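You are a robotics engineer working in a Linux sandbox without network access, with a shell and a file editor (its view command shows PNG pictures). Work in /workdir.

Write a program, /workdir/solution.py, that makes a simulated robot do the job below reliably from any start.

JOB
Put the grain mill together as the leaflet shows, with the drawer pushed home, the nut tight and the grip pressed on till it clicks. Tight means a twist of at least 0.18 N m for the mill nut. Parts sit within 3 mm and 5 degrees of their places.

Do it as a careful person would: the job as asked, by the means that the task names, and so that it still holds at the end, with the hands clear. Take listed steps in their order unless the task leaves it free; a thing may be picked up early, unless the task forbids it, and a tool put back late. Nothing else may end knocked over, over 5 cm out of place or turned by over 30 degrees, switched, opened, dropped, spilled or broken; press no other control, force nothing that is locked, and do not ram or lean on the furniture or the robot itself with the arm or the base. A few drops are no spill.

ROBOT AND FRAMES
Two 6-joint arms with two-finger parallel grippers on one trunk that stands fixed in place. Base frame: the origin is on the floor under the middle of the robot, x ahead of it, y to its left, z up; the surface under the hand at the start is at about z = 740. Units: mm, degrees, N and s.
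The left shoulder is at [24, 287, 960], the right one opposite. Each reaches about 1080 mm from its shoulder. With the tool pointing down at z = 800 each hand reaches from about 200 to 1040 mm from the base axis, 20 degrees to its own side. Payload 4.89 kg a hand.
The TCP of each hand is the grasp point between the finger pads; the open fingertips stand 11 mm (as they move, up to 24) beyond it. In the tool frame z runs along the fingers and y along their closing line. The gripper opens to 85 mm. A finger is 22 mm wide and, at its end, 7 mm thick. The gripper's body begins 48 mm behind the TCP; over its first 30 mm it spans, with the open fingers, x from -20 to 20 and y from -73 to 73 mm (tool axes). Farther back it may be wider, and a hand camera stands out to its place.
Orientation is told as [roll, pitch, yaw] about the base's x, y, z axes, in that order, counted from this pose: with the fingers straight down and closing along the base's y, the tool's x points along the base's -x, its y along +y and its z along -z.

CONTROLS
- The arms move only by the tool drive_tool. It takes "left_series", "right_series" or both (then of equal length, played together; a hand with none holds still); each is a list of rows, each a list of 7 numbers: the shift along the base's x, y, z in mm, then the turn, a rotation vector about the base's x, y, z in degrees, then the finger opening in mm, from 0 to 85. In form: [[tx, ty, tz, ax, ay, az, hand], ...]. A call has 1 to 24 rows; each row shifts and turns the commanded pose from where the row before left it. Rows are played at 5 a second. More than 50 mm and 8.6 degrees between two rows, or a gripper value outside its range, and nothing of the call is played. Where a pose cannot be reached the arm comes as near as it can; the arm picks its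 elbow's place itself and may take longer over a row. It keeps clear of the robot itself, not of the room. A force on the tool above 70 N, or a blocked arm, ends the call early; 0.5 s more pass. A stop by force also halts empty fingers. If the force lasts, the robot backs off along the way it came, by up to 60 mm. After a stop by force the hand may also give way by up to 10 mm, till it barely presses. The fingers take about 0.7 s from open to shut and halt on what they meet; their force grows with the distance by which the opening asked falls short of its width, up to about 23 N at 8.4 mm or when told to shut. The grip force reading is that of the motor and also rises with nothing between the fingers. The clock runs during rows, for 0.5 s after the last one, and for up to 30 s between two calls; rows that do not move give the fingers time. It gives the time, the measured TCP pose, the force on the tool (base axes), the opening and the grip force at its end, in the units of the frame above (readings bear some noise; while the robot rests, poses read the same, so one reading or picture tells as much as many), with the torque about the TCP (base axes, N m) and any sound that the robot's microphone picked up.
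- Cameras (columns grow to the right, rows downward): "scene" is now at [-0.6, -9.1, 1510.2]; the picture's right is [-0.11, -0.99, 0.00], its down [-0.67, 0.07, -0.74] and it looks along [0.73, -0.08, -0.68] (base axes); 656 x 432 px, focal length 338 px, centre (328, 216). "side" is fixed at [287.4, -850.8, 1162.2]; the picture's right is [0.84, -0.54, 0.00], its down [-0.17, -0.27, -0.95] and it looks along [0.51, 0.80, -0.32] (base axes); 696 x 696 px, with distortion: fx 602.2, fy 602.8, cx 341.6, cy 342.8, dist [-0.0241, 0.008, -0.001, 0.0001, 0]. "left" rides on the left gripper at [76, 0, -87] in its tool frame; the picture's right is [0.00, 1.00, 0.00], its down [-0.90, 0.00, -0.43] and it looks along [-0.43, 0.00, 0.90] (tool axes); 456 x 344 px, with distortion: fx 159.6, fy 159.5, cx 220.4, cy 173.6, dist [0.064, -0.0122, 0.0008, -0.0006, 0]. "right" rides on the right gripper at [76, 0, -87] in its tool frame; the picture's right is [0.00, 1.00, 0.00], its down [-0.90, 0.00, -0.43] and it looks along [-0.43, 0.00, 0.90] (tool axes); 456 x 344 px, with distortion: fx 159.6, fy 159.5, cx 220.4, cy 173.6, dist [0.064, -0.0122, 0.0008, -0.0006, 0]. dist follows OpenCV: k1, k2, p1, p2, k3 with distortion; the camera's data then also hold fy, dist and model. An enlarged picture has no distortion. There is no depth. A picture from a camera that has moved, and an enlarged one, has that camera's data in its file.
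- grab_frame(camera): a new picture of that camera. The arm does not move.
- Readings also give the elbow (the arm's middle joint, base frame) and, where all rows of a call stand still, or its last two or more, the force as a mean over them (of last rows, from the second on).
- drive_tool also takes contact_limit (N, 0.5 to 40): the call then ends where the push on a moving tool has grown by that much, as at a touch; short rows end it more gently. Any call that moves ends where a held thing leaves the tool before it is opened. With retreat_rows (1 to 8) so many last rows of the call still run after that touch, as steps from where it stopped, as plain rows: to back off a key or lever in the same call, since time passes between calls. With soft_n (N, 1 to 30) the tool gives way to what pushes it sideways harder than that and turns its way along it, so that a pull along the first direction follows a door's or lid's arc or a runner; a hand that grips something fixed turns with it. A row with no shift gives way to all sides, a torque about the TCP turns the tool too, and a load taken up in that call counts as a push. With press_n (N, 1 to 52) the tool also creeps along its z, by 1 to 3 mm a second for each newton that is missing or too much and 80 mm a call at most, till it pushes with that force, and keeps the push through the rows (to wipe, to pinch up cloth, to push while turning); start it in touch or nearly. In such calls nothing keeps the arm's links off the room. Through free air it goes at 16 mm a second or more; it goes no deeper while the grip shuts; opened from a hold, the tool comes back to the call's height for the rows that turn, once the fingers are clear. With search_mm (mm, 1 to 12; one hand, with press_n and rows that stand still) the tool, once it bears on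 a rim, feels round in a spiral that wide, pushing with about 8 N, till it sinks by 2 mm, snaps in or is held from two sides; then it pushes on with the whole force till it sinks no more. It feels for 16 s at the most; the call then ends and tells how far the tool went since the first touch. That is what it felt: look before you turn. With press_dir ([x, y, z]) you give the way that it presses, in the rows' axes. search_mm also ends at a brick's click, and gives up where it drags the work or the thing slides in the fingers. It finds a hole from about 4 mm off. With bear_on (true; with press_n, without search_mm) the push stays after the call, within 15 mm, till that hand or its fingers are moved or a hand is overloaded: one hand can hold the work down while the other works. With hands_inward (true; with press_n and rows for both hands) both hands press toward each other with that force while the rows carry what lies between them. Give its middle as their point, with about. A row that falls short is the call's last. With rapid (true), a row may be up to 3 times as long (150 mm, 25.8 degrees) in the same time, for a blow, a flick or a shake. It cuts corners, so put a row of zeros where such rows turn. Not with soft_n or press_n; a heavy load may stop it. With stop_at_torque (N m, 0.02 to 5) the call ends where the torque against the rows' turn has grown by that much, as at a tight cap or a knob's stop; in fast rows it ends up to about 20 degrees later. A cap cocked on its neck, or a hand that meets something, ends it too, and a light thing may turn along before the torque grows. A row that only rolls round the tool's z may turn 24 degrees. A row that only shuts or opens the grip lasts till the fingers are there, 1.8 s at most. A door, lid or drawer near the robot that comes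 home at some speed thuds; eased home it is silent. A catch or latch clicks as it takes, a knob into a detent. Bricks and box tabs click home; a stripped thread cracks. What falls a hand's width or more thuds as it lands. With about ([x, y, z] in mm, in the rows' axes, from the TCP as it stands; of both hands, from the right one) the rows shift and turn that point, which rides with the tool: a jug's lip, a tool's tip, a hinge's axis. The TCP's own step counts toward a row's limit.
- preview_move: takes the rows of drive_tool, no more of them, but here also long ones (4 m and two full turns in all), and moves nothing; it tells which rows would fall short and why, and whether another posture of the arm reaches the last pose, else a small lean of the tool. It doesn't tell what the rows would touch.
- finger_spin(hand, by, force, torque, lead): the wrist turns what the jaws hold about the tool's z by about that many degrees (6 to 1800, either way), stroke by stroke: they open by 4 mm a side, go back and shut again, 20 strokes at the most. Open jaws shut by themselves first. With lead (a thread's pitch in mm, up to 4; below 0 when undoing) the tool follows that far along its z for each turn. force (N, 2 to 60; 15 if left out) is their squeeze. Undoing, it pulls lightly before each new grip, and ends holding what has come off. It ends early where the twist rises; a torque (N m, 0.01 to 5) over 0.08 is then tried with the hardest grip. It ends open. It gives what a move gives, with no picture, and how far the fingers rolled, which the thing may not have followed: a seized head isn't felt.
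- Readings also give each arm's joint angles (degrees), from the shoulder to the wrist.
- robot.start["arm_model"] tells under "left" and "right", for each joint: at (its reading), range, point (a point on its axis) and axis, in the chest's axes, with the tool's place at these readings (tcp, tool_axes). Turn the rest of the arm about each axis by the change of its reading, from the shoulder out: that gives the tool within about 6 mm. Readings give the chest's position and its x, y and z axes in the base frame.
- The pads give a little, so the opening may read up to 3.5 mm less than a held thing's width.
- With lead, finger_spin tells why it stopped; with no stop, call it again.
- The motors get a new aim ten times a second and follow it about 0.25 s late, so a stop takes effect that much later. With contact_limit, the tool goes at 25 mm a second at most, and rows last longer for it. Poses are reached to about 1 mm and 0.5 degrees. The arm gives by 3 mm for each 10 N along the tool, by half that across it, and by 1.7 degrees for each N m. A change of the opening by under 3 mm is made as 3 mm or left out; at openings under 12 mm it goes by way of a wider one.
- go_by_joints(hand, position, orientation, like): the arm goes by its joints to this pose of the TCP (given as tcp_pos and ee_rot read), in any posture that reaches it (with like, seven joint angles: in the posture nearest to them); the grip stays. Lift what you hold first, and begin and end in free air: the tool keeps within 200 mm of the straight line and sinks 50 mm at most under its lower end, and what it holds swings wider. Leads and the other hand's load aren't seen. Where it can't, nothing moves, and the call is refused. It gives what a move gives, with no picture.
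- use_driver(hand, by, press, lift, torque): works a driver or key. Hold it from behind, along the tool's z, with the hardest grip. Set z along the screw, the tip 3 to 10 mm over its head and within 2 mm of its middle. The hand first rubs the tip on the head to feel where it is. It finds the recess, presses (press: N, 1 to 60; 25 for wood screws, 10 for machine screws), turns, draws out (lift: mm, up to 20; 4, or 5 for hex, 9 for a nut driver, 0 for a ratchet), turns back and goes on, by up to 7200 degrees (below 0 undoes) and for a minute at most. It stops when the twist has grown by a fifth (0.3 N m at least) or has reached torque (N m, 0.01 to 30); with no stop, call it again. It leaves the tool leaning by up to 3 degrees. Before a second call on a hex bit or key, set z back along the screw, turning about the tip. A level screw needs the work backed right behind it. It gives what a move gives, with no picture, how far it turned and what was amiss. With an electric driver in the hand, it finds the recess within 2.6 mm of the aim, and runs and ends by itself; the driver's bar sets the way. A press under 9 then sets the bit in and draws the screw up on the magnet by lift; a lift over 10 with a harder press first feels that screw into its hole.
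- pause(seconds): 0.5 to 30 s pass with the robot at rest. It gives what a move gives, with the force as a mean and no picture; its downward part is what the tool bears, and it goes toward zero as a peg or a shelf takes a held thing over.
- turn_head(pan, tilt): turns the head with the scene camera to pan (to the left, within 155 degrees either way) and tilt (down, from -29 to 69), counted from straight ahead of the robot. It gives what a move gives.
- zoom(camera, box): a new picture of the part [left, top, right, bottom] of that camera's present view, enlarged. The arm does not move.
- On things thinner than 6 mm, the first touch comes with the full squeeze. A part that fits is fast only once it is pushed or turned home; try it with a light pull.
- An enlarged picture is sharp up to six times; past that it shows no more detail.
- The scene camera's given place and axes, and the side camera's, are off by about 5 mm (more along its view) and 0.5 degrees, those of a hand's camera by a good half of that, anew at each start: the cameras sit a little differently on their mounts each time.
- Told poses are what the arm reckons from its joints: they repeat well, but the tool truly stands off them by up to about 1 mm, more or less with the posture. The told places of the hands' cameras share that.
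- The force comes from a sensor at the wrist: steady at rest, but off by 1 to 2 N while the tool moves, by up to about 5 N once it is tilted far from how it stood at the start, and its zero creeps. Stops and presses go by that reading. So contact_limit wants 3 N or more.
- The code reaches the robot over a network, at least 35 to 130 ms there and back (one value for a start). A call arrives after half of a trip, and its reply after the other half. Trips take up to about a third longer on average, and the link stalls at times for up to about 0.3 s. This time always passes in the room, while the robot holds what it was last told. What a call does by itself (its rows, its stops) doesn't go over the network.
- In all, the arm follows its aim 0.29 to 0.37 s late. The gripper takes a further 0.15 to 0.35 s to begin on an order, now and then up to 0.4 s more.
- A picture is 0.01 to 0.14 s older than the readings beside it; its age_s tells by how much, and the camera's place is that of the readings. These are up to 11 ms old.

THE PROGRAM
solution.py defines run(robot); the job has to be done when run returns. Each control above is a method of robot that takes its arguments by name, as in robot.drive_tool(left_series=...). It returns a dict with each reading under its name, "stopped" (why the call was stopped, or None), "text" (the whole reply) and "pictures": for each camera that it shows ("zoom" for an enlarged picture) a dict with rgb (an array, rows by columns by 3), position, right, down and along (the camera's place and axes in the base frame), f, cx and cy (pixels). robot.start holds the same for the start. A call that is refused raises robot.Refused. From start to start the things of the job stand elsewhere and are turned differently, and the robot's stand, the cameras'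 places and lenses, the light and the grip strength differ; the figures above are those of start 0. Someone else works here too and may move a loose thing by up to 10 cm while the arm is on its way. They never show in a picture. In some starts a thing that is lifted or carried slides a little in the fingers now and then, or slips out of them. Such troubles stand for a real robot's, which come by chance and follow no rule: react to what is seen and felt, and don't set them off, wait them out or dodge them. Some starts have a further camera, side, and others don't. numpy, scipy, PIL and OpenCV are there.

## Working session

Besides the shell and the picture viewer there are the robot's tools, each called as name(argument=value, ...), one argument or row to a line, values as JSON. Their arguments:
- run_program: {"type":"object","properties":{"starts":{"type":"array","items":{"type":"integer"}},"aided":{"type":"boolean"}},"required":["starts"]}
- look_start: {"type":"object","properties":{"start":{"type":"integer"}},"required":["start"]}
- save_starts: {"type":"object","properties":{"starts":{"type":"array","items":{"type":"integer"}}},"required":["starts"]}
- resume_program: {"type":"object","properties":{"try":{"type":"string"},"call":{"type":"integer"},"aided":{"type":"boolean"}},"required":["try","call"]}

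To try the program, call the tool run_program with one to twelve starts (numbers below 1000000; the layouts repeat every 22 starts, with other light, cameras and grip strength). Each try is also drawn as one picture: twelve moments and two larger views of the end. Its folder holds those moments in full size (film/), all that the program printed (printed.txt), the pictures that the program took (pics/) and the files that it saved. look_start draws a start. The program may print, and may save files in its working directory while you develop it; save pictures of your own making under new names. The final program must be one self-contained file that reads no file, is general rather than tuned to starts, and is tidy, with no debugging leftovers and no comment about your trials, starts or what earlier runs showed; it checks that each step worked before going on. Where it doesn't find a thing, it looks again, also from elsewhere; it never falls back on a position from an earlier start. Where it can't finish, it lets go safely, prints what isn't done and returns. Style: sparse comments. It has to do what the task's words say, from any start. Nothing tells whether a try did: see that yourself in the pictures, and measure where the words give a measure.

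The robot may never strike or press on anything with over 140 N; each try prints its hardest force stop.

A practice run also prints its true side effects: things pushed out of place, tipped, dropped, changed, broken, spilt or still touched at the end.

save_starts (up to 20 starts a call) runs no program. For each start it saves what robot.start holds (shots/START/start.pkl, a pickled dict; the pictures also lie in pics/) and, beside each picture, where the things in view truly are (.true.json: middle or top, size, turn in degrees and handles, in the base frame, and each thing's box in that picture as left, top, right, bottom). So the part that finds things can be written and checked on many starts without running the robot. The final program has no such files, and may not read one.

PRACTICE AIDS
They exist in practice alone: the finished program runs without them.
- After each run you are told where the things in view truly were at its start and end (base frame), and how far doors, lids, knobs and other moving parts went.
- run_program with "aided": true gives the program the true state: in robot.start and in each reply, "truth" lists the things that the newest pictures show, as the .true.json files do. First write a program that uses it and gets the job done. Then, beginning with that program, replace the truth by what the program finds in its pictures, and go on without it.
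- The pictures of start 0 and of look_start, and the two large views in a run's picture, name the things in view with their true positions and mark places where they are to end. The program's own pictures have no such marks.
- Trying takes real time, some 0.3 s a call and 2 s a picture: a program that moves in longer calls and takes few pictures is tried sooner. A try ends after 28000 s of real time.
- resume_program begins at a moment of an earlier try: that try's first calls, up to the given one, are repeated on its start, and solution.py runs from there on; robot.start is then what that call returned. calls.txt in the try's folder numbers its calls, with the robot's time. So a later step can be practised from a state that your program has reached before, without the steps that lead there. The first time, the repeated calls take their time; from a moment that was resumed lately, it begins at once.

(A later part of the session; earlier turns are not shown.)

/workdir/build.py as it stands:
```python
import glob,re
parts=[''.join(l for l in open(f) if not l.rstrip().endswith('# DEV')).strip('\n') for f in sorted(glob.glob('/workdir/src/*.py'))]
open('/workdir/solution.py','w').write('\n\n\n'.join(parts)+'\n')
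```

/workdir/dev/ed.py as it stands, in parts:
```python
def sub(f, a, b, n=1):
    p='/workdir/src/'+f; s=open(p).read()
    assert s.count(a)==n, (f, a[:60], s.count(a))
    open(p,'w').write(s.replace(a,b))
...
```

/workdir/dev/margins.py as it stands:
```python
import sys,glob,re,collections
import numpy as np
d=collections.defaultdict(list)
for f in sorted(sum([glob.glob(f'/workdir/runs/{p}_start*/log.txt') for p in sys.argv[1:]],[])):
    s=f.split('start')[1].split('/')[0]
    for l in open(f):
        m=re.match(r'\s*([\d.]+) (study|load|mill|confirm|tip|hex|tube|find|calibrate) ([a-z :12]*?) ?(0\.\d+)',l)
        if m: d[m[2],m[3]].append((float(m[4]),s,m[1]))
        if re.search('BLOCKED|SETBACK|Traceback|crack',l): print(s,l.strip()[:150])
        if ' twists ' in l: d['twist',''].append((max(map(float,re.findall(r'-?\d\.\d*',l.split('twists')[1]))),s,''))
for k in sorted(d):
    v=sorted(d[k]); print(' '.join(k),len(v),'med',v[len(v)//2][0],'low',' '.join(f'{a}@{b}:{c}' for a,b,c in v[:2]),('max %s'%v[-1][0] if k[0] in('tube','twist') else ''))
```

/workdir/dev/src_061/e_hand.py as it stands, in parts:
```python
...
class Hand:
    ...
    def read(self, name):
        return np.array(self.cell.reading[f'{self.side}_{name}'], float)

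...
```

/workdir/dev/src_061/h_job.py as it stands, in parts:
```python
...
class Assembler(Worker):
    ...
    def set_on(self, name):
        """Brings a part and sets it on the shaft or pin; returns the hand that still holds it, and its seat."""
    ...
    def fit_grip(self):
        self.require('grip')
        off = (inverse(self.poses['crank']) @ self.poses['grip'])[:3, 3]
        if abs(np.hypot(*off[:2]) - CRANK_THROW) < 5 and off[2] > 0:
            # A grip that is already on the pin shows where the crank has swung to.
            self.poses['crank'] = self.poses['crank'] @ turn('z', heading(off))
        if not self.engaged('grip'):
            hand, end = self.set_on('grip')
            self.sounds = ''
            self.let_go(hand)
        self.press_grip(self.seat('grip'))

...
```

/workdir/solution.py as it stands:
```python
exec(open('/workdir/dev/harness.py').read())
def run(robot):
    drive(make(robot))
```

```bash
cd /workdir; export OMP_NUM_THREADS=1; grep "crank\|SETBACK\|DONE\|STATE\|lifted" runs/062_start164/log.txt | grep -v "refit\|still" | cut -c1-180 | head -70; python dev/margins.py 062 | cut -c1-220
```

```text
  85.5 find crank 0.35 ERR[-2.1 -1.4 -6.7] yaw-3.7 t20
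 166.8 STATE before_drawer 73
 193.0 lifted 8.1 [-0.3 -0.6 -0.7] [ 0.12 -0.01  0.  ]
 281.4 STATE before_bed_stone 130
 317.5 lifted 56.4 [-0.2 -1.8 -1.9] [ 0.24 -0.02 -0.01]
 368.1 STATE before_runner 180
 390.3 lifted 23.5 [-0.1  0.  -4.2] [-0.01 -0.05 -0.01]
 441.9 STATE before_hopper 223
 464.0 lifted 5.1 [-0.3  1.  -3. ] [-0.03 -0.08 -0.02]
 505.5 STATE before_crank 262
 505.5 plan crank Way 4.2 right (array([ 0.13, -0.11, -0.98]), array([ 1.,  0., 24.]), 2.7)
 516.9 study crank 0.8 0.84 moved [0.8 0.9 0.3] tilt 19.8 ERR[-1.3 -0.5  0.9] yaw-0.5 t20
 519.5 study crank 0.78 0.8 moved [0.9 1.  0.1] tilt 19.7 ERR[-1.2 -0.4  0.6] yaw-0.4 t20
 519.5 plan crank Way 9.5 right (array([ 0.2 , -0.27, -0.94]), array([ 2., -1., 21.]), 6.1)
 522.0 study crank 0.78 0.81 moved [ 0.  0. -0.] tilt 19.8 ERR[-1.2 -0.4  0.6] yaw-0.4 t20
 535.1 closed crank 32.1 25.8 [ 1.  -0.4  3. ] [ 0.2  0.9 -0.2]
 537.1 lifted 32.1 [ 0.  -1.7 -1.3] [0.26 0.07 0.03]
 537.1 load crank 0.7 [1.32 0.62 0.86] [ 8.6 -0.3 -6.8] ERR[-1.4  0.4  1.2] yaw-0.5 t20
 537.1 SETBACK the crank cannot be placed from this grasp
 542.5 STATE setback280 280
 560.9 put down crank [ 602.58 -454.98  747.05] askew 11 tool [ 0.25 -0.43 -0.87] [-0.1  0.4 -2.7]
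 587.1 find crank 0.45 ERR[-2.2  2.4  5.5] yaw-0.5 t0
 616.3 study crank 0.81 0.85 moved [ 1.  -2.5 -8. ] tilt 0.0 ERR[-1.2 -0.  -0.1] yaw-0.3 t0
 626.0 study crank 0.78 0.85 moved [ 0.9 -3.  -8. ] tilt 0.0 ERR[-1.3 -0.6 -0.1] yaw-0.3 t0
 626.0 plan crank Way 3.3 right (array([-0.,  0., -1.]), array([ 0., -0., 24.]), 2.0)
 638.4 study crank 0.82 0.87 moved [ 0.1  0.  -0. ] tilt 0.0 ERR[-1.2 -0.5 -0.1] yaw-0.3 t0
 640.8 study crank 0.8 0.85 moved [ 0.   0.1 -0. ] tilt 0.0 ERR[-1.3 -0.5 -0.1] yaw-0.3 t0
 640.8 plan crank Way 3.2 right (array([-0., -0., -1.]), array([ 0., -0., 24.]), 2.0)
 651.1 closed crank 30.8 26.5 [ 0.  -0.8  1.6] [-0.2 -0.   0.7]
 653.1 lifted 30.8 [-0.2 -1.  -1.1] [ 0.13 -0.01  0.01]
 653.1 load crank 0.79 [ 0.95  1.66 -1.8 ] [ 0.6 -0.4  0.1] ERR[-0.5 -0.9  1.7] yaw-0.6 t0
 657.8 LOST crank [ 817. -194.  776.]
 657.8 SETBACK the crank slipped out of the fingers
 658.9 STATE setback337 337
 686.6 find crank 0.52 ERR[-0.4 -0.1  0.8] yaw0.5 t4
 733.5 rummage crank 0.53 ERR[0.1 0.  0.1] yaw0.2 t4 4
 733.5 rummage crank 0.59 ERR[0.  0.  0.1] yaw0.2 t4 4
 733.5 rummage crank 0.59 ERR[-0.  -0.1  0.6] yaw0.4 t4 3
 769.8 study crank 0.65 0.7 moved [-1.8 -1.8  0.2] tilt 3.9 ERR[-1.8 -1.8  3.9] yaw0.1 t4
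 775.1 study crank 0.69 0.79 moved [-0.3 -1.9  0.3] tilt 3.9 ERR[-0.2 -1.9  4.1] yaw0.0 t4
 775.1 plan crank Way 3.1 right (array([ 0.06, -0.03, -1.  ]), array([ 0., -0., 16.]), 0.0)
 781.0 study crank 0.67 0.76 moved [-0.2  1.6 -5.4] tilt 6.9 ERR[-0.4 -0.4 -1.3] yaw0.6 t4
 783.4 study crank 0.68 0.74 moved [-0.7 -0.2 -0.5] tilt 6.1 ERR[-0.9 -2.1  3.6] yaw0.1 t4
 783.4 plan crank Way 3.2 right (array([ 0.1 , -0.02, -0.99]), array([ 0.,  0., 24.]), 2.0)
 794.4 closed crank 31.3 26.2 [-0.6 -0.9  1.3] [ 0.3  0.4 -0.2]
 796.5 lifted 31.3 [-0.1 -0.5 -1.1] [0.06 0.03 0.01]
 796.5 load crank 0.72 [-1.19 -0.28  2.25] [-3.9 -1.4  0.3] ERR[-1.5 -1.4  1.7] yaw2.3 t4
 801.0 LOST crank [ 546. -122.  782.]
 801.0 SETBACK the crank slipped out of the fingers
 802.1 STATE setback402 402
 832.0 find crank 0.65 ERR[-0.7  0.  -0.3] yaw-0.1 t0
 885.7 rummage crank 0.69 ERR[-0.3 -0.4 -0.6] yaw-0.0 t0 0
 885.7 rummage crank 0.7 ERR[-0.5 -0.6 -2.2] yaw-0.0 t0 0
 885.7 rummage crank 0.69 ERR[-0.3 -0.4 -0.7] yaw-0.0 t0 0
 921.3 study crank 0.88 0.92 moved [ 0.4 -0.  -0.3] tilt 0.0 ERR[-0.1 -0.6 -0.1] yaw-0.1 t0
 926.4 study crank 0.82 0.85 moved [ 0.2 -0.2 -0.3] tilt 0.0 ERR[-0.4 -0.9 -0.1] yaw0.1 t0
 926.4 plan crank Way 3.2 right (array([-0.,  0., -1.]), array([ 0., -0., 24.]), 2.0)
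 931.0 study crank 0.83 0.89 moved [ 0. -0. -0.] tilt 0.0 ERR[-0.3 -0.9 -0.1] yaw0.1 t0
 933.3 study crank 0.78 0.84 moved [-0.2  0.1 -0. ] tilt 0.0 ERR[-0.6 -0.7 -0.1] yaw0.1 t0
 933.3 plan crank Way 3.2 right (array([-0., -0., -1.]), array([ 0., -0., 24.]), 2.0)
 943.2 closed crank 30.8 25.7 [-0.5 -1.   2.6] [ 0.2  0.3 -0. ]
 945.2 lifted 30.8 [ 0.4 -0.9 -2. ] [0.11 0.06 0.01]
 945.2 load crank 0.74 [ 0.73  1.2  -2.12] [-0.2 -1.2  0.2] ERR[-0.  -1.2  1.5] yaw-0.1 t0
 959.3 load crank 0.7 [-0.31  0.13  0.43] [ 0.5  0.4 -0.1] ERR[-0.1 -1.6  1.8] yaw0.0 t1
 971.4 bears crank [ 0.  -0.3  0.6] [ 0.7 -0.7 -0.6]
 979.3 confirm crank 0.76 [ 0.5  0.1 -0.4] 0.7 -0.0 ERR[-1.1 -0.5  0.7] yaw0.1 t0
 979.3 plan crank Way 0.0 right (array([ 0.,  0., -1.]), array([85.,  0., 40.]), 0.0)
 993.8 closed crank 8.1 25.8 [ 0.8 -0.2  0.4] [-0.5  0.1  0. ]
1005.3 confirm crank 0.77 [ 0.   0.3 -0.7] 0.9 0.4 ERR[-0.6 -1.1  0.8] yaw0.2 t0
1007.0 STATE before_washer 511
164 537.1 SETBACK the crank cannot be placed from this grasp
164 657.8 SETBACK the crank slipped out of the fingers
164 801.0 SETBACK the crank slipped out of the fingers
calibrate left 6 med 0.73 low 0.69@146:84.1 0.69@164:85.5 
calibrate right 6 med 0.73 low 0.65@146:54.1 0.68@150:53.0 
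confirm bed stone 6 med 0.89 low 0.73@164:366.5 0.83@148:338.5 
confirm crank 8 med 0.75 low 0.64@149:562.2 0.67@146:514.6 
confirm drawer 6 med 0.72 low 0.59@164:279.6 0.62@148:254.2 
confirm grip 6 med 0.9 low 0.8@148:949.1 0.86@147:908.0 
confirm hopper 6 med 0.78 low 0.7@164:503.8 0.74@146:432.2 
confirm nut 6 med 0.85 low 0.81@149:884.7 0.83@147:818.1 
confirm runner 6 med 0.73 low 0.67@164:440.3 0.69@146:374.4 
confirm washer 6 med 0.88 low 0.81@146:565.5 0.85@148:627.7 
find bed stone 6 med 0.57 low 0.45@149:89.8 0.51@146:84.1 
find board:1 6 med 0.58 low 0.51@148:84.9 0.57@146:84.1 
find board:2 6 med 0.58 low 0.47@146:84.1 0.47@148:84.9 
find crank 9 med 0.49 low 0.35@164:85.5 0.44@146:84.1 
find drawer 6 med 0.61 low 0.57@146:84.1 0.57@149:89.8 
find grip 6 med 0.72 low 0.54@148:84.9 0.59@146:84.1 
find hopper 6 med 0.55 low 0.43@146:84.1 0.53@147:83.6 
find housing 6 med 0.46 low 0.39@147:20.2 0.43@146:19.9 
find leaflet 6 med 0.63 low 0.56@148:84.9 0.59@149:89.8 
find nut 6 med 0.67 low 0.56@146:84.1 0.61@150:82.5 
find rests 7 med 0.56 low 0.31@146:84.1 0.4@147:83.6 
find runner 6 med 0.51 low 0.47@146:84.1 0.48@149:89.8 
find washer 8 med 0.64 low 0.3@164:686.6 0.58@148:84.9 
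hex  6 med 0.77 low 0.63@148:538.1 0.64@146:472.9 
load bed stone 13 med 0.83 low 0.78@146:298.5 0.78@150:294.8 
load crank 21 med 0.7 low 0.58@146:459.8 0.64@146:487.7 
load drawer 18 med 0.75 low 0.68@150:188.4 0.7@149:175.0 
load grip 12 med 0.87 low 0.81@148:893.1 0.83@149:926.0 
load hopper 13 med 0.73 low 0.71@164:478.0 0.72@146:395.4 
load nut 12 med 0.84 low 0.75@147:594.3 0.75@148:649.1 
load runner 14 med 0.75 low 0.69@164:404.4 0.7@164:414.7 
load washer 12 med 0.81 low 0.77@146:550.2 0.77@149:625.7 
mill crank 12 med 0.78 low 0.76@146:841.0 0.76@148:904.0 
mill housing 97 med 0.8 low 0.66@164:205.8 0.68@164:366.5 
study bed stone 20 med 0.83 low 0.72@149:305.6 0.73@146:247.6 
study crank 29 med 0.7 low 0.56@146:447.4 0.58@149:496.4 
study drawer 12 med 0.83 low 0.73@146:169.2 0.78@147:180.3 
study grip 13 med 0.86 low 0.71@146:818.1 0.77@146:815.7 
study hopper 12 med 0.74 low 0.63@164:450.4 0.64@149:433.3 
study nut 12 med 0.82 low 0.73@146:574.7 0.75@146:572.0 
study runner 14 med 0.76 low 0.65@164:376.5 0.71@164:373.9 
study washer 14 med 0.81 low 0.77@148:582.7 0.79@148:580.3 
tip  42 med 0.62 low 0.43@146:841.0 0.54@164:475.2 
tube bed stone 7 med 0.29 low 0.2@164:123.1 0.21@150:120.5 max 0.77
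tube runner 6 med 0.78 low 0.16@149:134.9 0.71@164:130.4 max 0.81
twist  6 med 0.33 low 0.31@147: 0.31@150: max 0.36
```

```bash
cd /workdir; export OMP_NUM_THREADS=1; python build.py; wc -l solution.py; awk 'length>120 {print "long", FNR}' solution.py; grep -n "DEV\|devviews\|pickle\|open(\|snap(\|save_state\|[^.]log(\|err(\|truth\|STATE" solution.py; echo "--- comments"; grep -n "#" solution.py; python - <<'E'
import ast,re,collections,builtins
src=open('/workdir/solution.py').read(); tree=ast.parse(src)
defs=[n.name for n in ast.walk(tree) if isinstance(n,(ast.FunctionDef,ast.ClassDef))]+[t.id for n in tree.body if isinstance(n,ast.Assign) for t in n.targets if isinstance(t,ast.Name)]
print('used once:',[d for d in set(defs) if len(re.findall(r'\b'+d+r'\b',src))<2])
ns={}; exec(compile(src,'s','exec'),ns)
import symtable
def walk(t):
    for s in t.get_symbols():
        if s.is_global() and s.is_referenced() and s.get_name() not in ns and not hasattr(builtins,s.get_name()): print('undefined',t.get_name(),s.get_name())
        if t.get_type()=='function' and s.is_local() and s.is_assigned() and not s.is_referenced() and s.get_name()!='_' and not any(c.lookup(s.get_name()) for c in t.get_children() if s.get_name() in c.get_identifiers()): print('unused',t.get_name(),s.get_name())
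    for c in t.get_children(): walk(c)
walk(symtable.symtable(src,'s','exec'))
E
cp solution.py dev/solution_063.py; rm -rf dev/src_063; cp -r src dev/src_063
```

```text
2397 solution.py
--- comments
22:# ---------------------------------------------------------------- poses
86:# ---------------------------------------------------------------- shapes
213:# ---------------------------------------------------------------- the things on the table (mm)
317:# The ways in which each part can rest on a level floor, the usual one first.
329:# ---------------------------------------------------------------- pictures
476:# ---------------------------------------------------------------- finding things
478:# Warmth, greenness, lightness and grain of each paint against the table top: usual values, and how far they stray.
624:# How each thing is sought: the paint that gives it away, that paint's height and its distance from the thing's
625:# anchor, the turns to try, and the anchor.
788:# ---------------------------------------------------------------- the robot's body
795:# The corners of the hand that a folded wrist brings near the forearm.
983:# ---------------------------------------------------------------- moving and looking
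1237:# ---------------------------------------------------------------- grasps
1308:# Grasps that only serve to set a part aside or to turn it over.
1334:# ---------------------------------------------------------------- what stands where
1359:        # A choice among no candidates or a pose out of reach ends in a ValueError or LookupError.
1476:            # The holes in these parts resemble a washer.
1497:                # A washer on its rim is unlikely, and any straight edge resembles one.
1500:            # Under its parts the housing looks alike from all four sides.
1555:# ---------------------------------------------------------------- taking and placing
1743:            # On its edge the crank shows little but a line.
1816:        # A grasp close to the floor takes its height from a touch.
1952:# ---------------------------------------------------------------- the job
1955:# How far above its seat a part may be when the fingers leave it.
2294:            # A grip that is already on the pin shows where the crank has swung to.
used once: []
undefined top name
undefined top tilts
undefined top tilt
undefined top side
undefined top x
undefined top T
undefined top site
undefined top b
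undefined top a
unused paint_maps traits
unused lines line
unused domes coarse
unused exits inward
unused tiles height
unused tiles width
unused supported relief
unused circle relief
unused inspect top
unused inspect lean
unused has_tube offset
unused refit floor
unused find_slot places
unused draw_near relief
unused fit_grip end
unused press_grip top
```

```bash
cd /workdir; cat > /tmp/e.py <<'E'
exec(open('/workdir/dev/ed.py').read())
sub('h_job.py',"            hand, end = self.set_on('grip')\n","            hand, _ = self.set_on('grip')\n")
E
python /tmp/e.py; python build.py; python -c "exec(open('solution.py').read())"; cp solution.py dev/solution_063.py; rm -rf dev/src_063; cp -r src dev/src_063
```

```text
(no output)
```

run_program(
  starts=[57,58,59,60,61,62],
)

```text
start 57: the program ran to its end; ended at 1208 s after 592 calls; force stops 0; side effects: none; picture: runs/063_start57/film.png
truly, at the start (base frame, mm): mill housing middle [611.0, -68.0, 841.0], turned -95.0 degrees; bed stone middle [501.0, 86.0, 758.0], turned -55.0 degrees; runner stone middle [510.0, 233.0, 790.0], turned -93.0 degrees; hopper middle [655.0, 138.0, 795.0], turned 25.0 degrees; crank middle [742.0, -282.0, 762.0], turned -95.0 degrees; thrust washer middle [605.0, -380.0, 758.0], turned -90.0 degrees; flour drawer middle [513.0, -260.0, 774.0], turned -177.0 degrees; crank grip middle [651.0, -245.0, 761.0], turned -164.0 degrees; mill nut middle [410.0, -304.0, 748.0], turned 71.0 degrees; stone board middle [581.0, 169.0, 744.0], turned -93.0 degrees; crank board middle [605.0, -310.0, 748.0], turned -90.0 degrees; mill leaflet middle [880.0, -70.0, 873.0], turned -90.0 degrees
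truly, at the end (base frame, mm): mill housing middle [611.0, -68.0, 841.0], turned -95.0 degrees; bed stone middle [610.0, -68.0, 834.0], turned -94.0 degrees; runner stone middle [611.0, -68.0, 886.0], turned -94.0 degrees; hopper middle [610.0, -68.0, 868.0], turned 8.0 degrees; crank middle [610.0, -81.0, 935.0], turned -95.0 degrees; thrust washer middle [611.0, -68.0, 929.0], turned -68.0 degrees; flour drawer middle [594.0, -67.0, 780.0], turned -95.0 degrees; crank grip middle [604.0, -152.0, 948.0], turned -139.0 degrees; mill nut middle [611.0, -68.0, 939.0], turned 34.0 degrees
Setback: the drawer slipped out of the fingers.
Setback: the bed stone is not where it was.
Setback: the nut slipped out of the fingers.

start 58: the program ran to its end; ended at 1290 s after 623 calls; force stops 0; side effects: none; picture: runs/063_start58/film.png
truly, at the start (base frame, mm): mill housing middle [768.0, -33.0, 841.0], turned -87.0 degrees; bed stone middle [618.0, 181.0, 758.0], turned 10.0 degrees; runner stone middle [651.0, 265.0, 790.0], turned -85.0 degrees; hopper middle [782.0, 258.0, 795.0], turned 132.0 degrees; crank middle [840.0, -233.0, 771.0], turned -90.0 degrees; thrust washer middle [755.0, -330.0, 758.0], turned -90.0 degrees; flour drawer middle [703.0, -215.0, 774.0], turned -90.0 degrees; crank grip middle [935.0, -353.0, 753.0], turned -180.0 degrees; mill nut middle [686.0, -298.0, 756.0], turned 8.0 degrees; stone board middle [731.0, 212.0, 744.0], turned -85.0 degrees; crank board middle [755.0, -260.0, 748.0], turned -90.0 degrees
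truly, at the end (base frame, mm): mill housing middle [624.0, -30.0, 841.0], turned -78.0 degrees; bed stone middle [624.0, -30.0, 834.0], turned -78.0 degrees; runner stone middle [624.0, -31.0, 886.0], turned -139.0 degrees; hopper middle [623.0, -30.0, 868.0], turned 114.0 degrees; crank middle [626.0, -44.0, 935.0], turned -79.0 degrees; thrust washer middle [624.0, -30.0, 929.0], turned -88.0 degrees; flour drawer middle [607.0, -34.0, 780.0], turned -78.0 degrees; crank grip middle [640.0, -114.0, 949.0], turned 155.0 degrees; mill nut middle [624.0, -30.0, 939.0], turned -88.0 degrees
truly, parts that move: light switch rocker turns from -7 (shut) to 7 (open) degrees: -7 at the start, -7 to -7 on the way, -7 at the end
Setback: the drawer slipped out of the fingers.
Setback: the drawer slipped out of the fingers.
Setback: the hopper slipped out of the fingers.

start 59: the program ran to its end; ended at 1285 s after 616 calls; force stops 0; side effects: none; picture: runs/063_start59/film.png
truly, at the start (base frame, mm): mill housing middle [840.0, -34.0, 841.0], turned 2.0 degrees; bed stone middle [716.0, 170.0, 757.0], turned -149.0 degrees; runner stone middle [774.0, 310.0, 790.0], turned -90.0 degrees; hopper middle [891.0, 268.0, 795.0], turned -113.0 degrees; crank middle [940.0, -233.0, 771.0], turned -90.0 degrees; thrust washer middle [855.0, -330.0, 758.0], turned -90.0 degrees; flour drawer middle [833.0, -229.0, 774.0], turned -173.0 degrees; crank grip middle [954.0, -422.0, 753.0], turned -176.0 degrees; mill nut middle [700.0, -319.0, 748.0], turned -150.0 degrees; stone board middle [849.0, 250.0, 744.0], turned -90.0 degrees; crank board middle [855.0, -260.0, 748.0], turned -90.0 degrees
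truly, at the end (base frame, mm): mill housing middle [654.0, -14.0, 841.0], turned -4.0 degrees; bed stone middle [655.0, -14.0, 834.0], turned 175.0 degrees; runner stone middle [655.0, -14.0, 886.0], turned -123.0 degrees; hopper middle [655.0, -14.0, 868.0], turned -129.0 degrees; crank middle [669.0, -14.0, 935.0], turned -4.0 degrees; thrust washer middle [654.0, -14.0, 929.0], turned -60.0 degrees; flour drawer middle [653.0, -31.0, 780.0], turned -4.0 degrees; crank grip middle [740.0, -19.0, 949.0], turned -82.0 degrees; mill nut middle [654.0, -14.0, 939.0], turned 148.0 degrees
truly, parts that move: light switch rocker turns from -7 (shut) to 7 (open) degrees: -7 at the start, -7 to -7 on the way, -7 at the end
Setback: the runner slipped out of the fingers.
Setback: the nut slipped out of the fingers.
Setback: the nut is not where it was.

start 60: the program ran to its end; ended at 1076 s after 514 calls; force stops 0; side effects: none; picture: runs/063_start60/film.png
truly, at the start (base frame, mm): mill housing middle [875.0, 130.0, 841.0], turned -90.0 degrees; bed stone middle [716.0, 321.0, 758.0], turned -161.0 degrees; runner stone middle [757.0, 449.0, 790.0], turned -86.0 degrees; hopper middle [896.0, 341.0, 795.0], turned -28.0 degrees; crank middle [981.0, -183.0, 763.0], turned -168.0 degrees; thrust washer middle [873.0, -195.0, 758.0], turned -89.0 degrees; flour drawer middle [761.0, -75.0, 774.0], turned -117.0 degrees; crank grip middle [845.0, -251.0, 759.0], turned -61.0 degrees; mill nut middle [700.0, -177.0, 748.0], turned 51.0 degrees; stone board middle [837.0, 394.0, 744.0], turned -86.0 degrees
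truly, at the end (base frame, mm): mill housing middle [639.0, 131.0, 841.0], turned -105.0 degrees; bed stone middle [639.0, 131.0, 834.0], turned -106.0 degrees; runner stone middle [639.0, 131.0, 886.0], turned -104.0 degrees; hopper middle [639.0, 131.0, 868.0], turned -51.0 degrees; crank middle [635.0, 118.0, 935.0], turned -106.0 degrees; thrust washer middle [639.0, 131.0, 929.0], turned -60.0 degrees; flour drawer middle [623.0, 135.0, 780.0], turned -105.0 degrees; crank grip middle [615.0, 49.0, 949.0], turned -57.0 degrees; mill nut middle [639.0, 131.0, 939.0], turned -9.0 degrees
Setback: the hopper slipped out of the fingers.

start 61: the program ran to its end; ended at 1343 s after 658 calls; force stops 0; side effects: none; picture: runs/063_start61/film.png
truly, at the start (base frame, mm): mill housing middle [657.0, -30.0, 841.0], turned -92.0 degrees; bed stone middle [516.0, 139.0, 756.0], turned -66.0 degrees; runner stone middle [583.0, 293.0, 790.0], turned -90.0 degrees; hopper middle [687.0, 246.0, 795.0], turned -12.0 degrees; crank middle [623.0, -367.0, 766.0], turned 72.0 degrees; thrust washer middle [658.0, -330.0, 758.0], turned -88.0 degrees; flour drawer middle [603.0, -215.0, 774.0], turned -90.0 degrees; crank grip middle [717.0, -202.0, 761.0], turned -7.0 degrees; mill nut middle [499.0, -213.0, 748.0], turned -179.0 degrees; stone board middle [658.0, 233.0, 744.0], turned -90.0 degrees; crank board middle [655.0, -260.0, 748.0], turned -90.0 degrees
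truly, at the end (base frame, mm): mill housing middle [657.0, -30.0, 841.0], turned -92.0 degrees; bed stone middle [657.0, -29.0, 834.0], turned 87.0 degrees; runner stone middle [657.0, -30.0, 886.0], turned -92.0 degrees; hopper middle [656.0, -30.0, 868.0], turned -38.0 degrees; crank middle [657.0, -43.0, 935.0], turned -92.0 degrees; thrust washer middle [656.0, -29.0, 929.0], turned -58.0 degrees; flour drawer middle [640.0, -29.0, 780.0], turned -92.0 degrees; crank grip middle [654.0, -114.0, 949.0], turned 133.0 degrees; mill nut middle [657.0, -30.0, 939.0], turned 122.0 degrees
truly, parts that move: light switch rocker turns from -7 (shut) to 7 (open) degrees: -7 at the start, -7 to -7 on the way, -7 at the end
Setback: the bed stone is not where it was.
Setback: the crank is not where it was.
Setback: the crank slipped out of the fingers.

start 62: the program ran to its end; ended at 854 s after 409 calls; force stops 0; side effects: none; picture: runs/063_start62/film.png
truly, at the start (base frame, mm): mill housing middle [755.0, -27.0, 841.0], turned -83.0 degrees; bed stone middle [846.0, 169.0, 758.0], turned 22.0 degrees; runner stone middle [660.0, 288.0, 790.0], turned -77.0 degrees; hopper middle [826.0, 311.0, 795.0], turned -14.0 degrees; crank middle [861.0, -227.0, 767.0], turned 64.0 degrees; thrust washer middle [755.0, -330.0, 758.0], turned -90.0 degrees; flour drawer middle [703.0, -215.0, 774.0], turned -90.0 degrees; crank grip middle [934.0, -414.0, 753.0], turned 147.0 degrees; mill nut middle [714.0, -303.0, 756.0], turned -90.0 degrees; crank board middle [755.0, -260.0, 748.0], turned -90.0 degrees; stone board middle [747.0, 246.0, 744.0], turned -77.0 degrees
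truly, at the end (base frame, mm): mill housing middle [626.0, -15.0, 841.0], turned -78.0 degrees; bed stone middle [626.0, -15.0, 834.0], turned -77.0 degrees; runner stone middle [626.0, -15.0, 886.0], turned -78.0 degrees; hopper middle [625.0, -15.0, 868.0], turned -33.0 degrees; crank middle [629.0, -29.0, 935.0], turned -79.0 degrees; thrust washer middle [626.0, -15.0, 929.0], turned -71.0 degrees; flour drawer middle [609.0, -19.0, 780.0], turned -78.0 degrees; crank grip middle [642.0, -99.0, 949.0], turned 170.0 degrees; mill nut middle [626.0, -15.0, 939.0], turned -132.0 degrees
truly, parts that move: light switch rocker turns from -7 (shut) to 7 (open) degrees: -7 at the start, -7 to -7 on the way, -7 at the end
```

View /workdir/runs/063_start58/film.png

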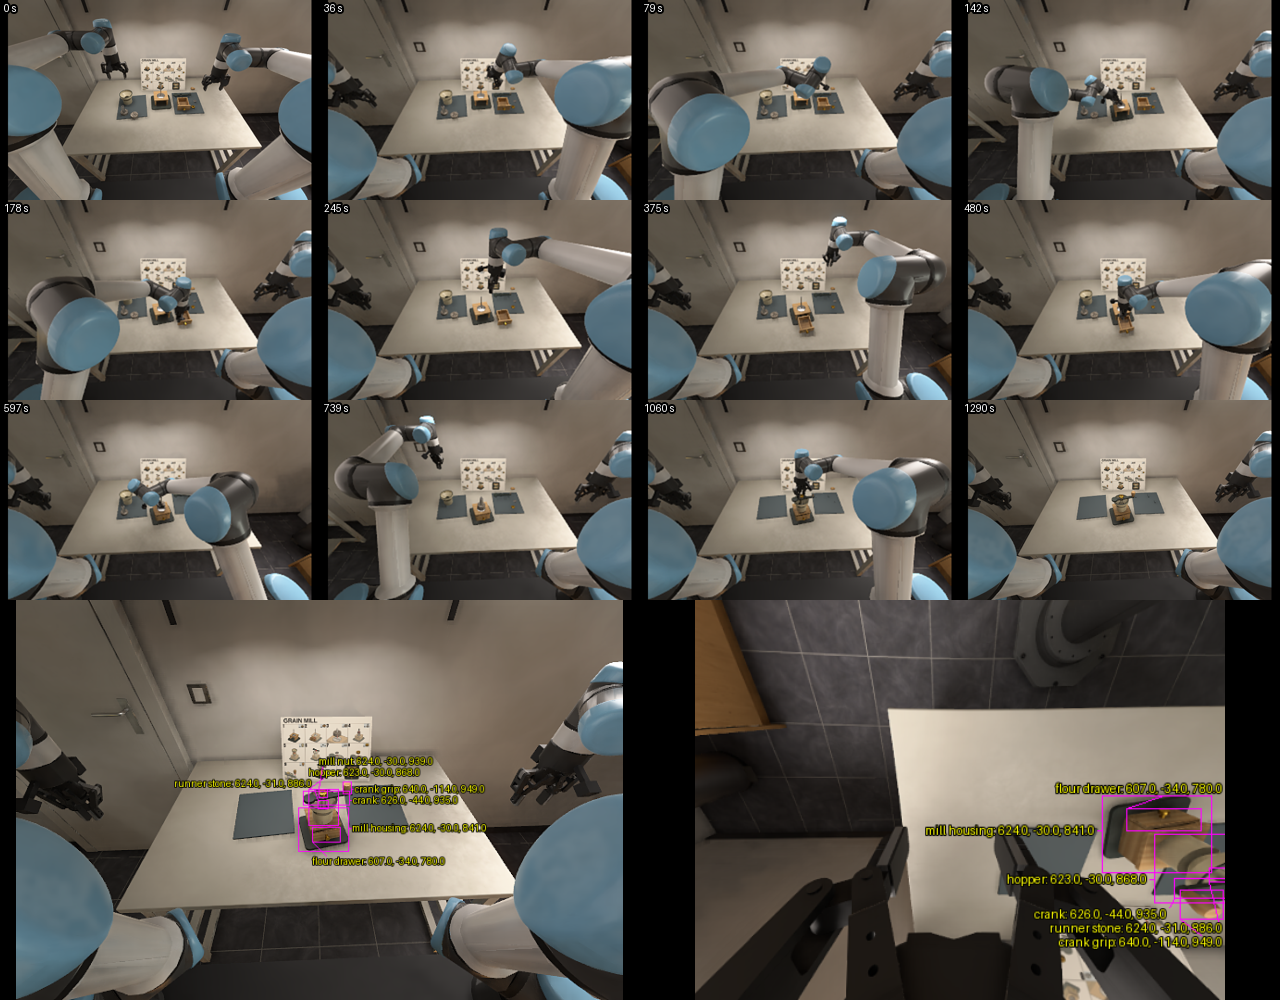

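run_program(
  starts=[76,66,68,70,72,74],
)

```text
start 76: the program ran to its end; ended at 904 s after 446 calls; force stops 0; side effects: none; picture: runs/064_start76/film.png
truly, at the start (base frame, mm): mill housing middle [790.0, 22.0, 841.0], turned 95.0 degrees; bed stone middle [747.0, 252.0, 758.0], turned -177.0 degrees; runner stone middle [738.0, 330.0, 790.0], turned -83.0 degrees; hopper middle [895.0, 279.0, 795.0], turned 99.0 degrees; crank middle [955.0, -188.0, 770.0], turned 118.0 degrees; thrust washer middle [855.0, -280.0, 758.0], turned -90.0 degrees; flour drawer middle [803.0, -165.0, 774.0], turned -90.0 degrees; crank grip middle [951.0, -315.0, 761.0], turned -20.0 degrees; mill nut middle [776.0, -268.0, 756.0], turned 12.0 degrees
truly, at the end (base frame, mm): mill housing middle [622.0, 28.0, 841.0], turned 121.0 degrees; bed stone middle [621.0, 28.0, 834.0], turned 121.0 degrees; runner stone middle [621.0, 28.0, 886.0], turned -120.0 degrees; hopper middle [622.0, 27.0, 868.0], turned 78.0 degrees; crank middle [615.0, 39.0, 935.0], turned 121.0 degrees; thrust washer middle [622.0, 27.0, 929.0], turned -73.0 degrees; flour drawer middle [636.0, 36.0, 780.0], turned 121.0 degrees; crank grip middle [578.0, 101.0, 949.0], turned -24.0 degrees; mill nut middle [622.0, 28.0, 939.0], turned -35.0 degrees
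truly, parts that move: light switch rocker turns from -7 (shut) to 7 (open) degrees: -7 at the start, -7 to -7 on the way, -7 at the end

start 66: the program ran to its end; ended at 1033 s after 494 calls; force stops 0; side effects: none; picture: runs/064_start66/film.png
truly, at the start (base frame, mm): mill housing middle [833.0, -61.0, 841.0], turned -92.0 degrees; bed stone middle [682.0, 168.0, 758.0], turned 96.0 degrees; runner stone middle [703.0, 250.0, 790.0], turned -82.0 degrees; hopper middle [836.0, 285.0, 795.0], turned 40.0 degrees; crank middle [890.0, -283.0, 771.0], turned -90.0 degrees; thrust washer middle [805.0, -380.0, 758.0], turned -90.0 degrees; flour drawer middle [727.0, -252.0, 774.0], turned 91.0 degrees; crank grip middle [962.0, -406.0, 753.0], turned -11.0 degrees; mill nut middle [665.0, -374.0, 749.0], turned 105.0 degrees; stone board middle [786.0, 201.0, 744.0], turned -82.0 degrees
truly, at the end (base frame, mm): mill housing middle [627.0, -60.0, 841.0], turned -102.0 degrees; bed stone middle [627.0, -60.0, 834.0], turned -102.0 degrees; runner stone middle [626.0, -59.0, 886.0], turned -102.0 degrees; hopper middle [627.0, -60.0, 868.0], turned 15.0 degrees; crank middle [624.0, -72.0, 935.0], turned -102.0 degrees; thrust washer middle [626.0, -60.0, 929.0], turned -96.0 degrees; flour drawer middle [610.0, -56.0, 780.0], turned -102.0 degrees; crank grip middle [609.0, -142.0, 948.0], turned -167.0 degrees; mill nut middle [627.0, -60.0, 939.0], turned 70.0 degrees
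truly, parts that move: light switch rocker turns from -7 (shut) to 7 (open) degrees: -7 at the start, -7 to -7 on the way, -7 at the end
Setback: the drawer slipped out of the fingers.

start 68: the program ran to its end; ended at 1041 s after 504 calls; force stops 0; side effects: none; picture: runs/064_start68/film.png
truly, at the start (base frame, mm): mill housing middle [798.0, 135.0, 841.0], turned 87.0 degrees; bed stone middle [726.0, 350.0, 758.0], turned -155.0 degrees; runner stone middle [780.0, 430.0, 790.0], turned -90.0 degrees; hopper middle [919.0, 372.0, 795.0], turned -112.0 degrees; crank middle [922.0, -77.0, 771.0], turned -90.0 degrees; thrust washer middle [837.0, -174.0, 758.0], turned -90.0 degrees; flour drawer middle [770.0, -48.0, 774.0], turned 156.0 degrees; crank grip middle [976.0, -301.0, 753.0], turned -141.0 degrees; mill nut middle [719.0, -174.0, 756.0], turned -74.0 degrees; stone board middle [855.0, 370.0, 744.0], turned -90.0 degrees
truly, at the end (base frame, mm): mill housing middle [639.0, 133.0, 841.0], turned 65.0 degrees; bed stone middle [639.0, 133.0, 834.0], turned -116.0 degrees; runner stone middle [638.0, 133.0, 886.0], turned -116.0 degrees; hopper middle [639.0, 134.0, 868.0], turned -128.0 degrees; crank middle [644.0, 145.0, 935.0], turned 63.0 degrees; thrust washer middle [639.0, 133.0, 929.0], turned -81.0 degrees; flour drawer middle [654.0, 126.0, 780.0], turned 65.0 degrees; crank grip middle [677.0, 209.0, 949.0], turned -142.0 degrees; mill nut middle [639.0, 133.0, 939.0], turned -117.0 degrees
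Setback: the grip cannot be placed from this grasp.
Setback: the grip slipped out of the fingers.

start 70: the program ran to its end; ended at 891 s after 427 calls; force stops 0; side effects: none; picture: runs/064_start70/film.png
truly, at the start (base frame, mm): mill housing middle [864.0, -2.0, 841.0], turned -89.0 degrees; bed stone middle [717.0, 183.0, 758.0], turned 161.0 degrees; runner stone middle [768.0, 313.0, 790.0], turned -96.0 degrees; hopper middle [912.0, 222.0, 795.0], turned -11.0 degrees; crank middle [940.0, -233.0, 771.0], turned -90.0 degrees; thrust washer middle [855.0, -330.0, 758.0], turned -90.0 degrees; flour drawer middle [825.0, -207.0, 774.0], turned -128.0 degrees; crank grip middle [978.0, -365.0, 761.0], turned -76.0 degrees; mill nut middle [737.0, -334.0, 756.0], turned 15.0 degrees; stone board middle [836.0, 245.0, 744.0], turned -96.0 degrees; crank board middle [855.0, -260.0, 748.0], turned -90.0 degrees
truly, at the end (base frame, mm): mill housing middle [639.0, 0.0, 841.0], turned -76.0 degrees; bed stone middle [639.0, 0.0, 834.0], turned 104.0 degrees; runner stone middle [639.0, -1.0, 886.0], turned -135.0 degrees; hopper middle [639.0, -1.0, 868.0], turned -30.0 degrees; crank middle [642.0, -13.0, 935.0], turned -76.0 degrees; thrust washer middle [639.0, -1.0, 929.0], turned -71.0 degrees; flour drawer middle [623.0, -5.0, 780.0], turned -76.0 degrees; crank grip middle [659.0, -83.0, 948.0], turned -52.0 degrees; mill nut middle [639.0, 0.0, 939.0], turned -28.0 degrees

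start 72: the program ran to its end; ended at 903 s after 430 calls; force stops 0; side effects: none; picture: runs/064_start72/film.png
truly, at the start (base frame, mm): mill housing middle [848.0, -37.0, 841.0], turned -88.0 degrees; bed stone middle [717.0, 117.0, 758.0], turned -9.0 degrees; runner stone middle [762.0, 282.0, 790.0], turned -88.0 degrees; hopper middle [899.0, 241.0, 795.0], turned 93.0 degrees; crank middle [929.0, -228.0, 771.0], turned 95.0 degrees; thrust washer middle [855.0, -330.0, 758.0], turned -90.0 degrees; flour drawer middle [803.0, -215.0, 774.0], turned -90.0 degrees; crank grip middle [926.0, -450.0, 753.0], turned 17.0 degrees; mill nut middle [741.0, -305.0, 756.0], turned 102.0 degrees; crank board middle [855.0, -260.0, 748.0], turned -90.0 degrees; stone board middle [839.0, 225.0, 744.0], turned -88.0 degrees
truly, at the end (base frame, mm): mill housing middle [642.0, -33.0, 841.0], turned -74.0 degrees; bed stone middle [642.0, -32.0, 834.0], turned -74.0 degrees; runner stone middle [642.0, -33.0, 886.0], turned -135.0 degrees; hopper middle [642.0, -33.0, 868.0], turned 77.0 degrees; crank middle [646.0, -47.0, 935.0], turned -76.0 degrees; thrust washer middle [642.0, -33.0, 929.0], turned -69.0 degrees; flour drawer middle [626.0, -38.0, 780.0], turned -74.0 degrees; crank grip middle [663.0, -116.0, 949.0], turned 46.0 degrees; mill nut middle [642.0, -33.0, 939.0], turned 55.0 degrees
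truly, parts that move: light switch rocker turns from -7 (shut) to 7 (open) degrees: -7 at the start, -7 to -7 on the way, -7 at the end

start 74: the program ran to its end; ended at 871 s after 424 calls; force stops 0; side effects: none; picture: runs/064_start74/film.png
truly, at the start (base frame, mm): mill housing middle [861.0, -8.0, 841.0], turned -94.0 degrees; bed stone middle [776.0, 218.0, 758.0], turned -99.0 degrees; runner stone middle [761.0, 303.0, 790.0], turned -78.0 degrees; hopper middle [941.0, 277.0, 795.0], turned -102.0 degrees; crank middle [923.0, -241.0, 771.0], turned 102.0 degrees; thrust washer middle [855.0, -330.0, 758.0], turned -90.0 degrees; flour drawer middle [725.0, -219.0, 774.0], turned -165.0 degrees; crank grip middle [882.0, -450.0, 753.0], turned 69.0 degrees; mill nut middle [826.0, -281.0, 756.0], turned 71.0 degrees; stone board middle [847.0, 260.0, 744.0], turned -78.0 degrees
truly, at the end (base frame, mm): mill housing middle [650.0, -7.0, 841.0], turned -108.0 degrees; bed stone middle [650.0, -7.0, 834.0], turned -108.0 degrees; runner stone middle [650.0, -7.0, 886.0], turned -106.0 degrees; hopper middle [649.0, -6.0, 868.0], turned -133.0 degrees; crank middle [646.0, -20.0, 935.0], turned -107.0 degrees; thrust washer middle [650.0, -7.0, 929.0], turned -62.0 degrees; flour drawer middle [634.0, -1.0, 780.0], turned -108.0 degrees; crank grip middle [625.0, -88.0, 949.0], turned 86.0 degrees; mill nut middle [650.0, -7.0, 939.0], turned 36.0 degrees
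truly, parts that move: light switch rocker turns from -7 (shut) to 7 (open) degrees: -7 at the start, -7 to -7 on the way, -7 at the end
```

```bash
cd /workdir; cmp solution.py dev/solution_063.py
```

```text
(no output)
```

run_program(
  starts=[63,64,65,67,69],
)

```text
start 63: the program ran to its end; ended at 926 s after 441 calls; force stops 0; side effects: none; picture: runs/065_start63/film.png
truly, at the start (base frame, mm): mill housing middle [793.0, -14.0, 841.0], turned -93.0 degrees; bed stone middle [854.0, 294.0, 758.0], turned -2.0 degrees; runner stone middle [763.0, 273.0, 790.0], turned -90.0 degrees; hopper middle [927.0, 171.0, 795.0], turned 120.0 degrees; crank middle [949.0, -234.0, 771.0], turned -89.0 degrees; thrust washer middle [866.0, -332.0, 758.0], turned -89.0 degrees; flour drawer middle [830.0, -216.0, 774.0], turned 167.0 degrees; crank grip middle [978.0, -373.0, 761.0], turned -3.0 degrees; mill nut middle [709.0, -293.0, 748.0], turned -132.0 degrees; stone board middle [838.0, 212.0, 744.0], turned -90.0 degrees; crank board middle [865.0, -262.0, 748.0], turned -89.0 degrees
truly, at the end (base frame, mm): mill housing middle [642.0, -31.0, 841.0], turned -104.0 degrees; bed stone middle [642.0, -31.0, 834.0], turned 75.0 degrees; runner stone middle [641.0, -30.0, 886.0], turned -105.0 degrees; hopper middle [642.0, -31.0, 868.0], turned 99.0 degrees; crank middle [638.0, -43.0, 935.0], turned -106.0 degrees; thrust washer middle [642.0, -31.0, 929.0], turned -50.0 degrees; flour drawer middle [625.0, -26.0, 780.0], turned -104.0 degrees; crank grip middle [618.0, -112.0, 948.0], turned 59.0 degrees; mill nut middle [642.0, -31.0, 939.0], turned 159.0 degrees
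truly, parts that move: light switch rocker turns from -7 (shut) to 7 (open) degrees: -7 at the start, -7 to -7 on the way, -7 at the end

start 64: the program ran to its end; ended at 1937 s after 967 calls; force stops 0; side effects: none; picture: runs/065_start64/film.png
truly, at the start (base frame, mm): mill housing middle [718.0, -60.0, 841.0], turned -90.0 degrees; bed stone middle [588.0, 147.0, 758.0], turned 137.0 degrees; runner stone middle [602.0, 238.0, 790.0], turned -78.0 degrees; hopper middle [732.0, 279.0, 795.0], turned -22.0 degrees; crank middle [770.0, -261.0, 771.0], turned 95.0 degrees; thrust washer middle [705.0, -380.0, 758.0], turned -90.0 degrees; flour drawer middle [653.0, -265.0, 774.0], turned -90.0 degrees; crank grip middle [748.0, -508.0, 753.0], turned -143.0 degrees; mill nut middle [642.0, -361.0, 756.0], turned -121.0 degrees; stone board middle [688.0, 195.0, 744.0], turned -78.0 degrees; crank board middle [705.0, -310.0, 748.0], turned -90.0 degrees
truly, at the end (base frame, mm): mill housing middle [625.0, -58.0, 841.0], turned -88.0 degrees; bed stone middle [625.0, -58.0, 834.0], turned 91.0 degrees; runner stone middle [625.0, -57.0, 886.0], turned -149.0 degrees; hopper middle [625.0, -57.0, 868.0], turned -60.0 degrees; crank middle [625.0, -71.0, 935.0], turned -90.0 degrees; thrust washer middle [625.0, -57.0, 929.0], turned -68.0 degrees; flour drawer middle [608.0, -59.0, 780.0], turned -88.0 degrees; crank grip middle [626.0, -142.0, 948.0], turned -156.0 degrees; mill nut middle [625.0, -58.0, 939.0], turned -150.0 degrees
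truly, parts that move: light switch rocker turns from -7 (shut) to 7 (open) degrees: -7 at the start, -7 to -7 on the way, -7 at the end
Setback: the hopper has shifted in the fingers.
Setback: the hopper slipped out of the fingers.
Setback: the crank cannot be placed from this grasp.
Setback: the crank slipped out of the fingers.
Setback: the crank is not to be seen.
Setback: the crank is not to be seen.
Setback: the crank is not to be seen.
Setback: the crank is not to be seen.
Setback: the crank slipped out of the fingers.
Setback: the nut slipped out of the fingers.

start 65: the program ran to its end; ended at 903 s after 444 calls; force stops 0; side effects: none; picture: runs/065_start65/film.png
truly, at the start (base frame, mm): mill housing middle [662.0, -13.0, 841.0], turned -86.0 degrees; bed stone middle [532.0, 137.0, 758.0], turned -76.0 degrees; runner stone middle [580.0, 280.0, 790.0], turned -90.0 degrees; hopper middle [688.0, 197.0, 795.0], turned 108.0 degrees; crank middle [763.0, -209.0, 771.0], turned 73.0 degrees; thrust washer middle [655.0, -330.0, 758.0], turned -90.0 degrees; flour drawer middle [603.0, -215.0, 774.0], turned -90.0 degrees; crank grip middle [713.0, -329.0, 761.0], turned 6.0 degrees; mill nut middle [505.0, -286.0, 748.0], turned 22.0 degrees; stone board middle [655.0, 220.0, 744.0], turned -90.0 degrees; crank board middle [655.0, -260.0, 748.0], turned -90.0 degrees
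truly, at the end (base frame, mm): mill housing middle [625.0, -12.0, 841.0], turned -86.0 degrees; bed stone middle [625.0, -13.0, 834.0], turned -88.0 degrees; runner stone middle [625.0, -13.0, 886.0], turned -86.0 degrees; hopper middle [625.0, -13.0, 868.0], turned 80.0 degrees; crank middle [626.0, -26.0, 935.0], turned -86.0 degrees; thrust washer middle [625.0, -12.0, 929.0], turned -57.0 degrees; flour drawer middle [608.0, -13.0, 780.0], turned -86.0 degrees; crank grip middle [630.0, -97.0, 949.0], turned 58.0 degrees; mill nut middle [625.0, -12.0, 939.0], turned -17.0 degrees
truly, parts that move: light switch rocker turns from -7 (shut) to 7 (open) degrees: -7 at the start, -7 to -7 on the way, -7 at the end

start 67: the program ran to its end; ended at 872 s after 417 calls; force stops 0; side effects: none; picture: runs/065_start67/film.png
truly, at the start (base frame, mm): mill housing middle [825.0, 35.0, 841.0], turned -83.0 degrees; bed stone middle [666.0, 217.0, 758.0], turned -115.0 degrees; runner stone middle [713.0, 345.0, 790.0], turned -92.0 degrees; hopper middle [814.0, 225.0, 795.0], turned -6.0 degrees; crank middle [933.0, -292.0, 763.0], turned 167.0 degrees; thrust washer middle [817.0, -282.0, 758.0], turned -93.0 degrees; flour drawer middle [700.0, -171.0, 774.0], turned -1.0 degrees; crank grip middle [836.0, -129.0, 761.0], turned 30.0 degrees; mill nut middle [653.0, -272.0, 748.0], turned 2.0 degrees; stone board middle [786.0, 283.0, 744.0], turned -92.0 degrees; crank board middle [820.0, -212.0, 748.0], turned -93.0 degrees
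truly, at the end (base frame, mm): mill housing middle [625.0, 37.0, 841.0], turned -80.0 degrees; bed stone middle [625.0, 37.0, 834.0], turned -79.0 degrees; runner stone middle [625.0, 37.0, 886.0], turned -140.0 degrees; hopper middle [625.0, 37.0, 868.0], turned -28.0 degrees; crank middle [627.0, 23.0, 935.0], turned -80.0 degrees; thrust washer middle [625.0, 37.0, 929.0], turned -78.0 degrees; flour drawer middle [608.0, 34.0, 780.0], turned -80.0 degrees; crank grip middle [639.0, -47.0, 948.0], turned -26.0 degrees; mill nut middle [625.0, 37.0, 939.0], turned -49.0 degrees
truly, parts that move: light switch rocker turns from -7 (shut) to 7 (open) degrees: -7 at the start, -7 to -7 on the way, -7 at the end

start 69: the program ran to its end; ended at 862 s after 422 calls; force stops 0; side effects: none; picture: runs/065_start69/film.png
truly, at the start (base frame, mm): mill housing middle [885.0, -72.0, 841.0], turned 80.0 degrees; bed stone middle [794.0, 154.0, 758.0], turned 11.0 degrees; runner stone middle [826.0, 235.0, 790.0], turned -79.0 degrees; hopper middle [954.0, 250.0, 795.0], turned 31.0 degrees; crank middle [990.0, -283.0, 771.0], turned -90.0 degrees; thrust washer middle [905.0, -380.0, 758.0], turned -90.0 degrees; flour drawer middle [785.0, -251.0, 774.0], turned 84.0 degrees; crank grip middle [890.0, -205.0, 761.0], turned -178.0 degrees; mill nut middle [799.0, -385.0, 756.0], turned -36.0 degrees
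truly, at the end (base frame, mm): mill housing middle [693.0, -65.0, 841.0], turned 51.0 degrees; bed stone middle [693.0, -65.0, 834.0], turned 51.0 degrees; runner stone middle [693.0, -65.0, 886.0], turned -130.0 degrees; hopper middle [694.0, -65.0, 868.0], turned -1.0 degrees; crank middle [701.0, -55.0, 935.0], turned 49.0 degrees; thrust washer middle [694.0, -64.0, 929.0], turned -63.0 degrees; flour drawer middle [706.0, -75.0, 780.0], turned 51.0 degrees; crank grip middle [748.0, -1.0, 948.0], turned 174.0 degrees; mill nut middle [693.0, -65.0, 939.0], turned -80.0 degrees
truly, parts that move: light switch rocker turns from -7 (shut) to 7 (open) degrees: -7 at the start, -7 to -7 on the way, -7 at the end
```

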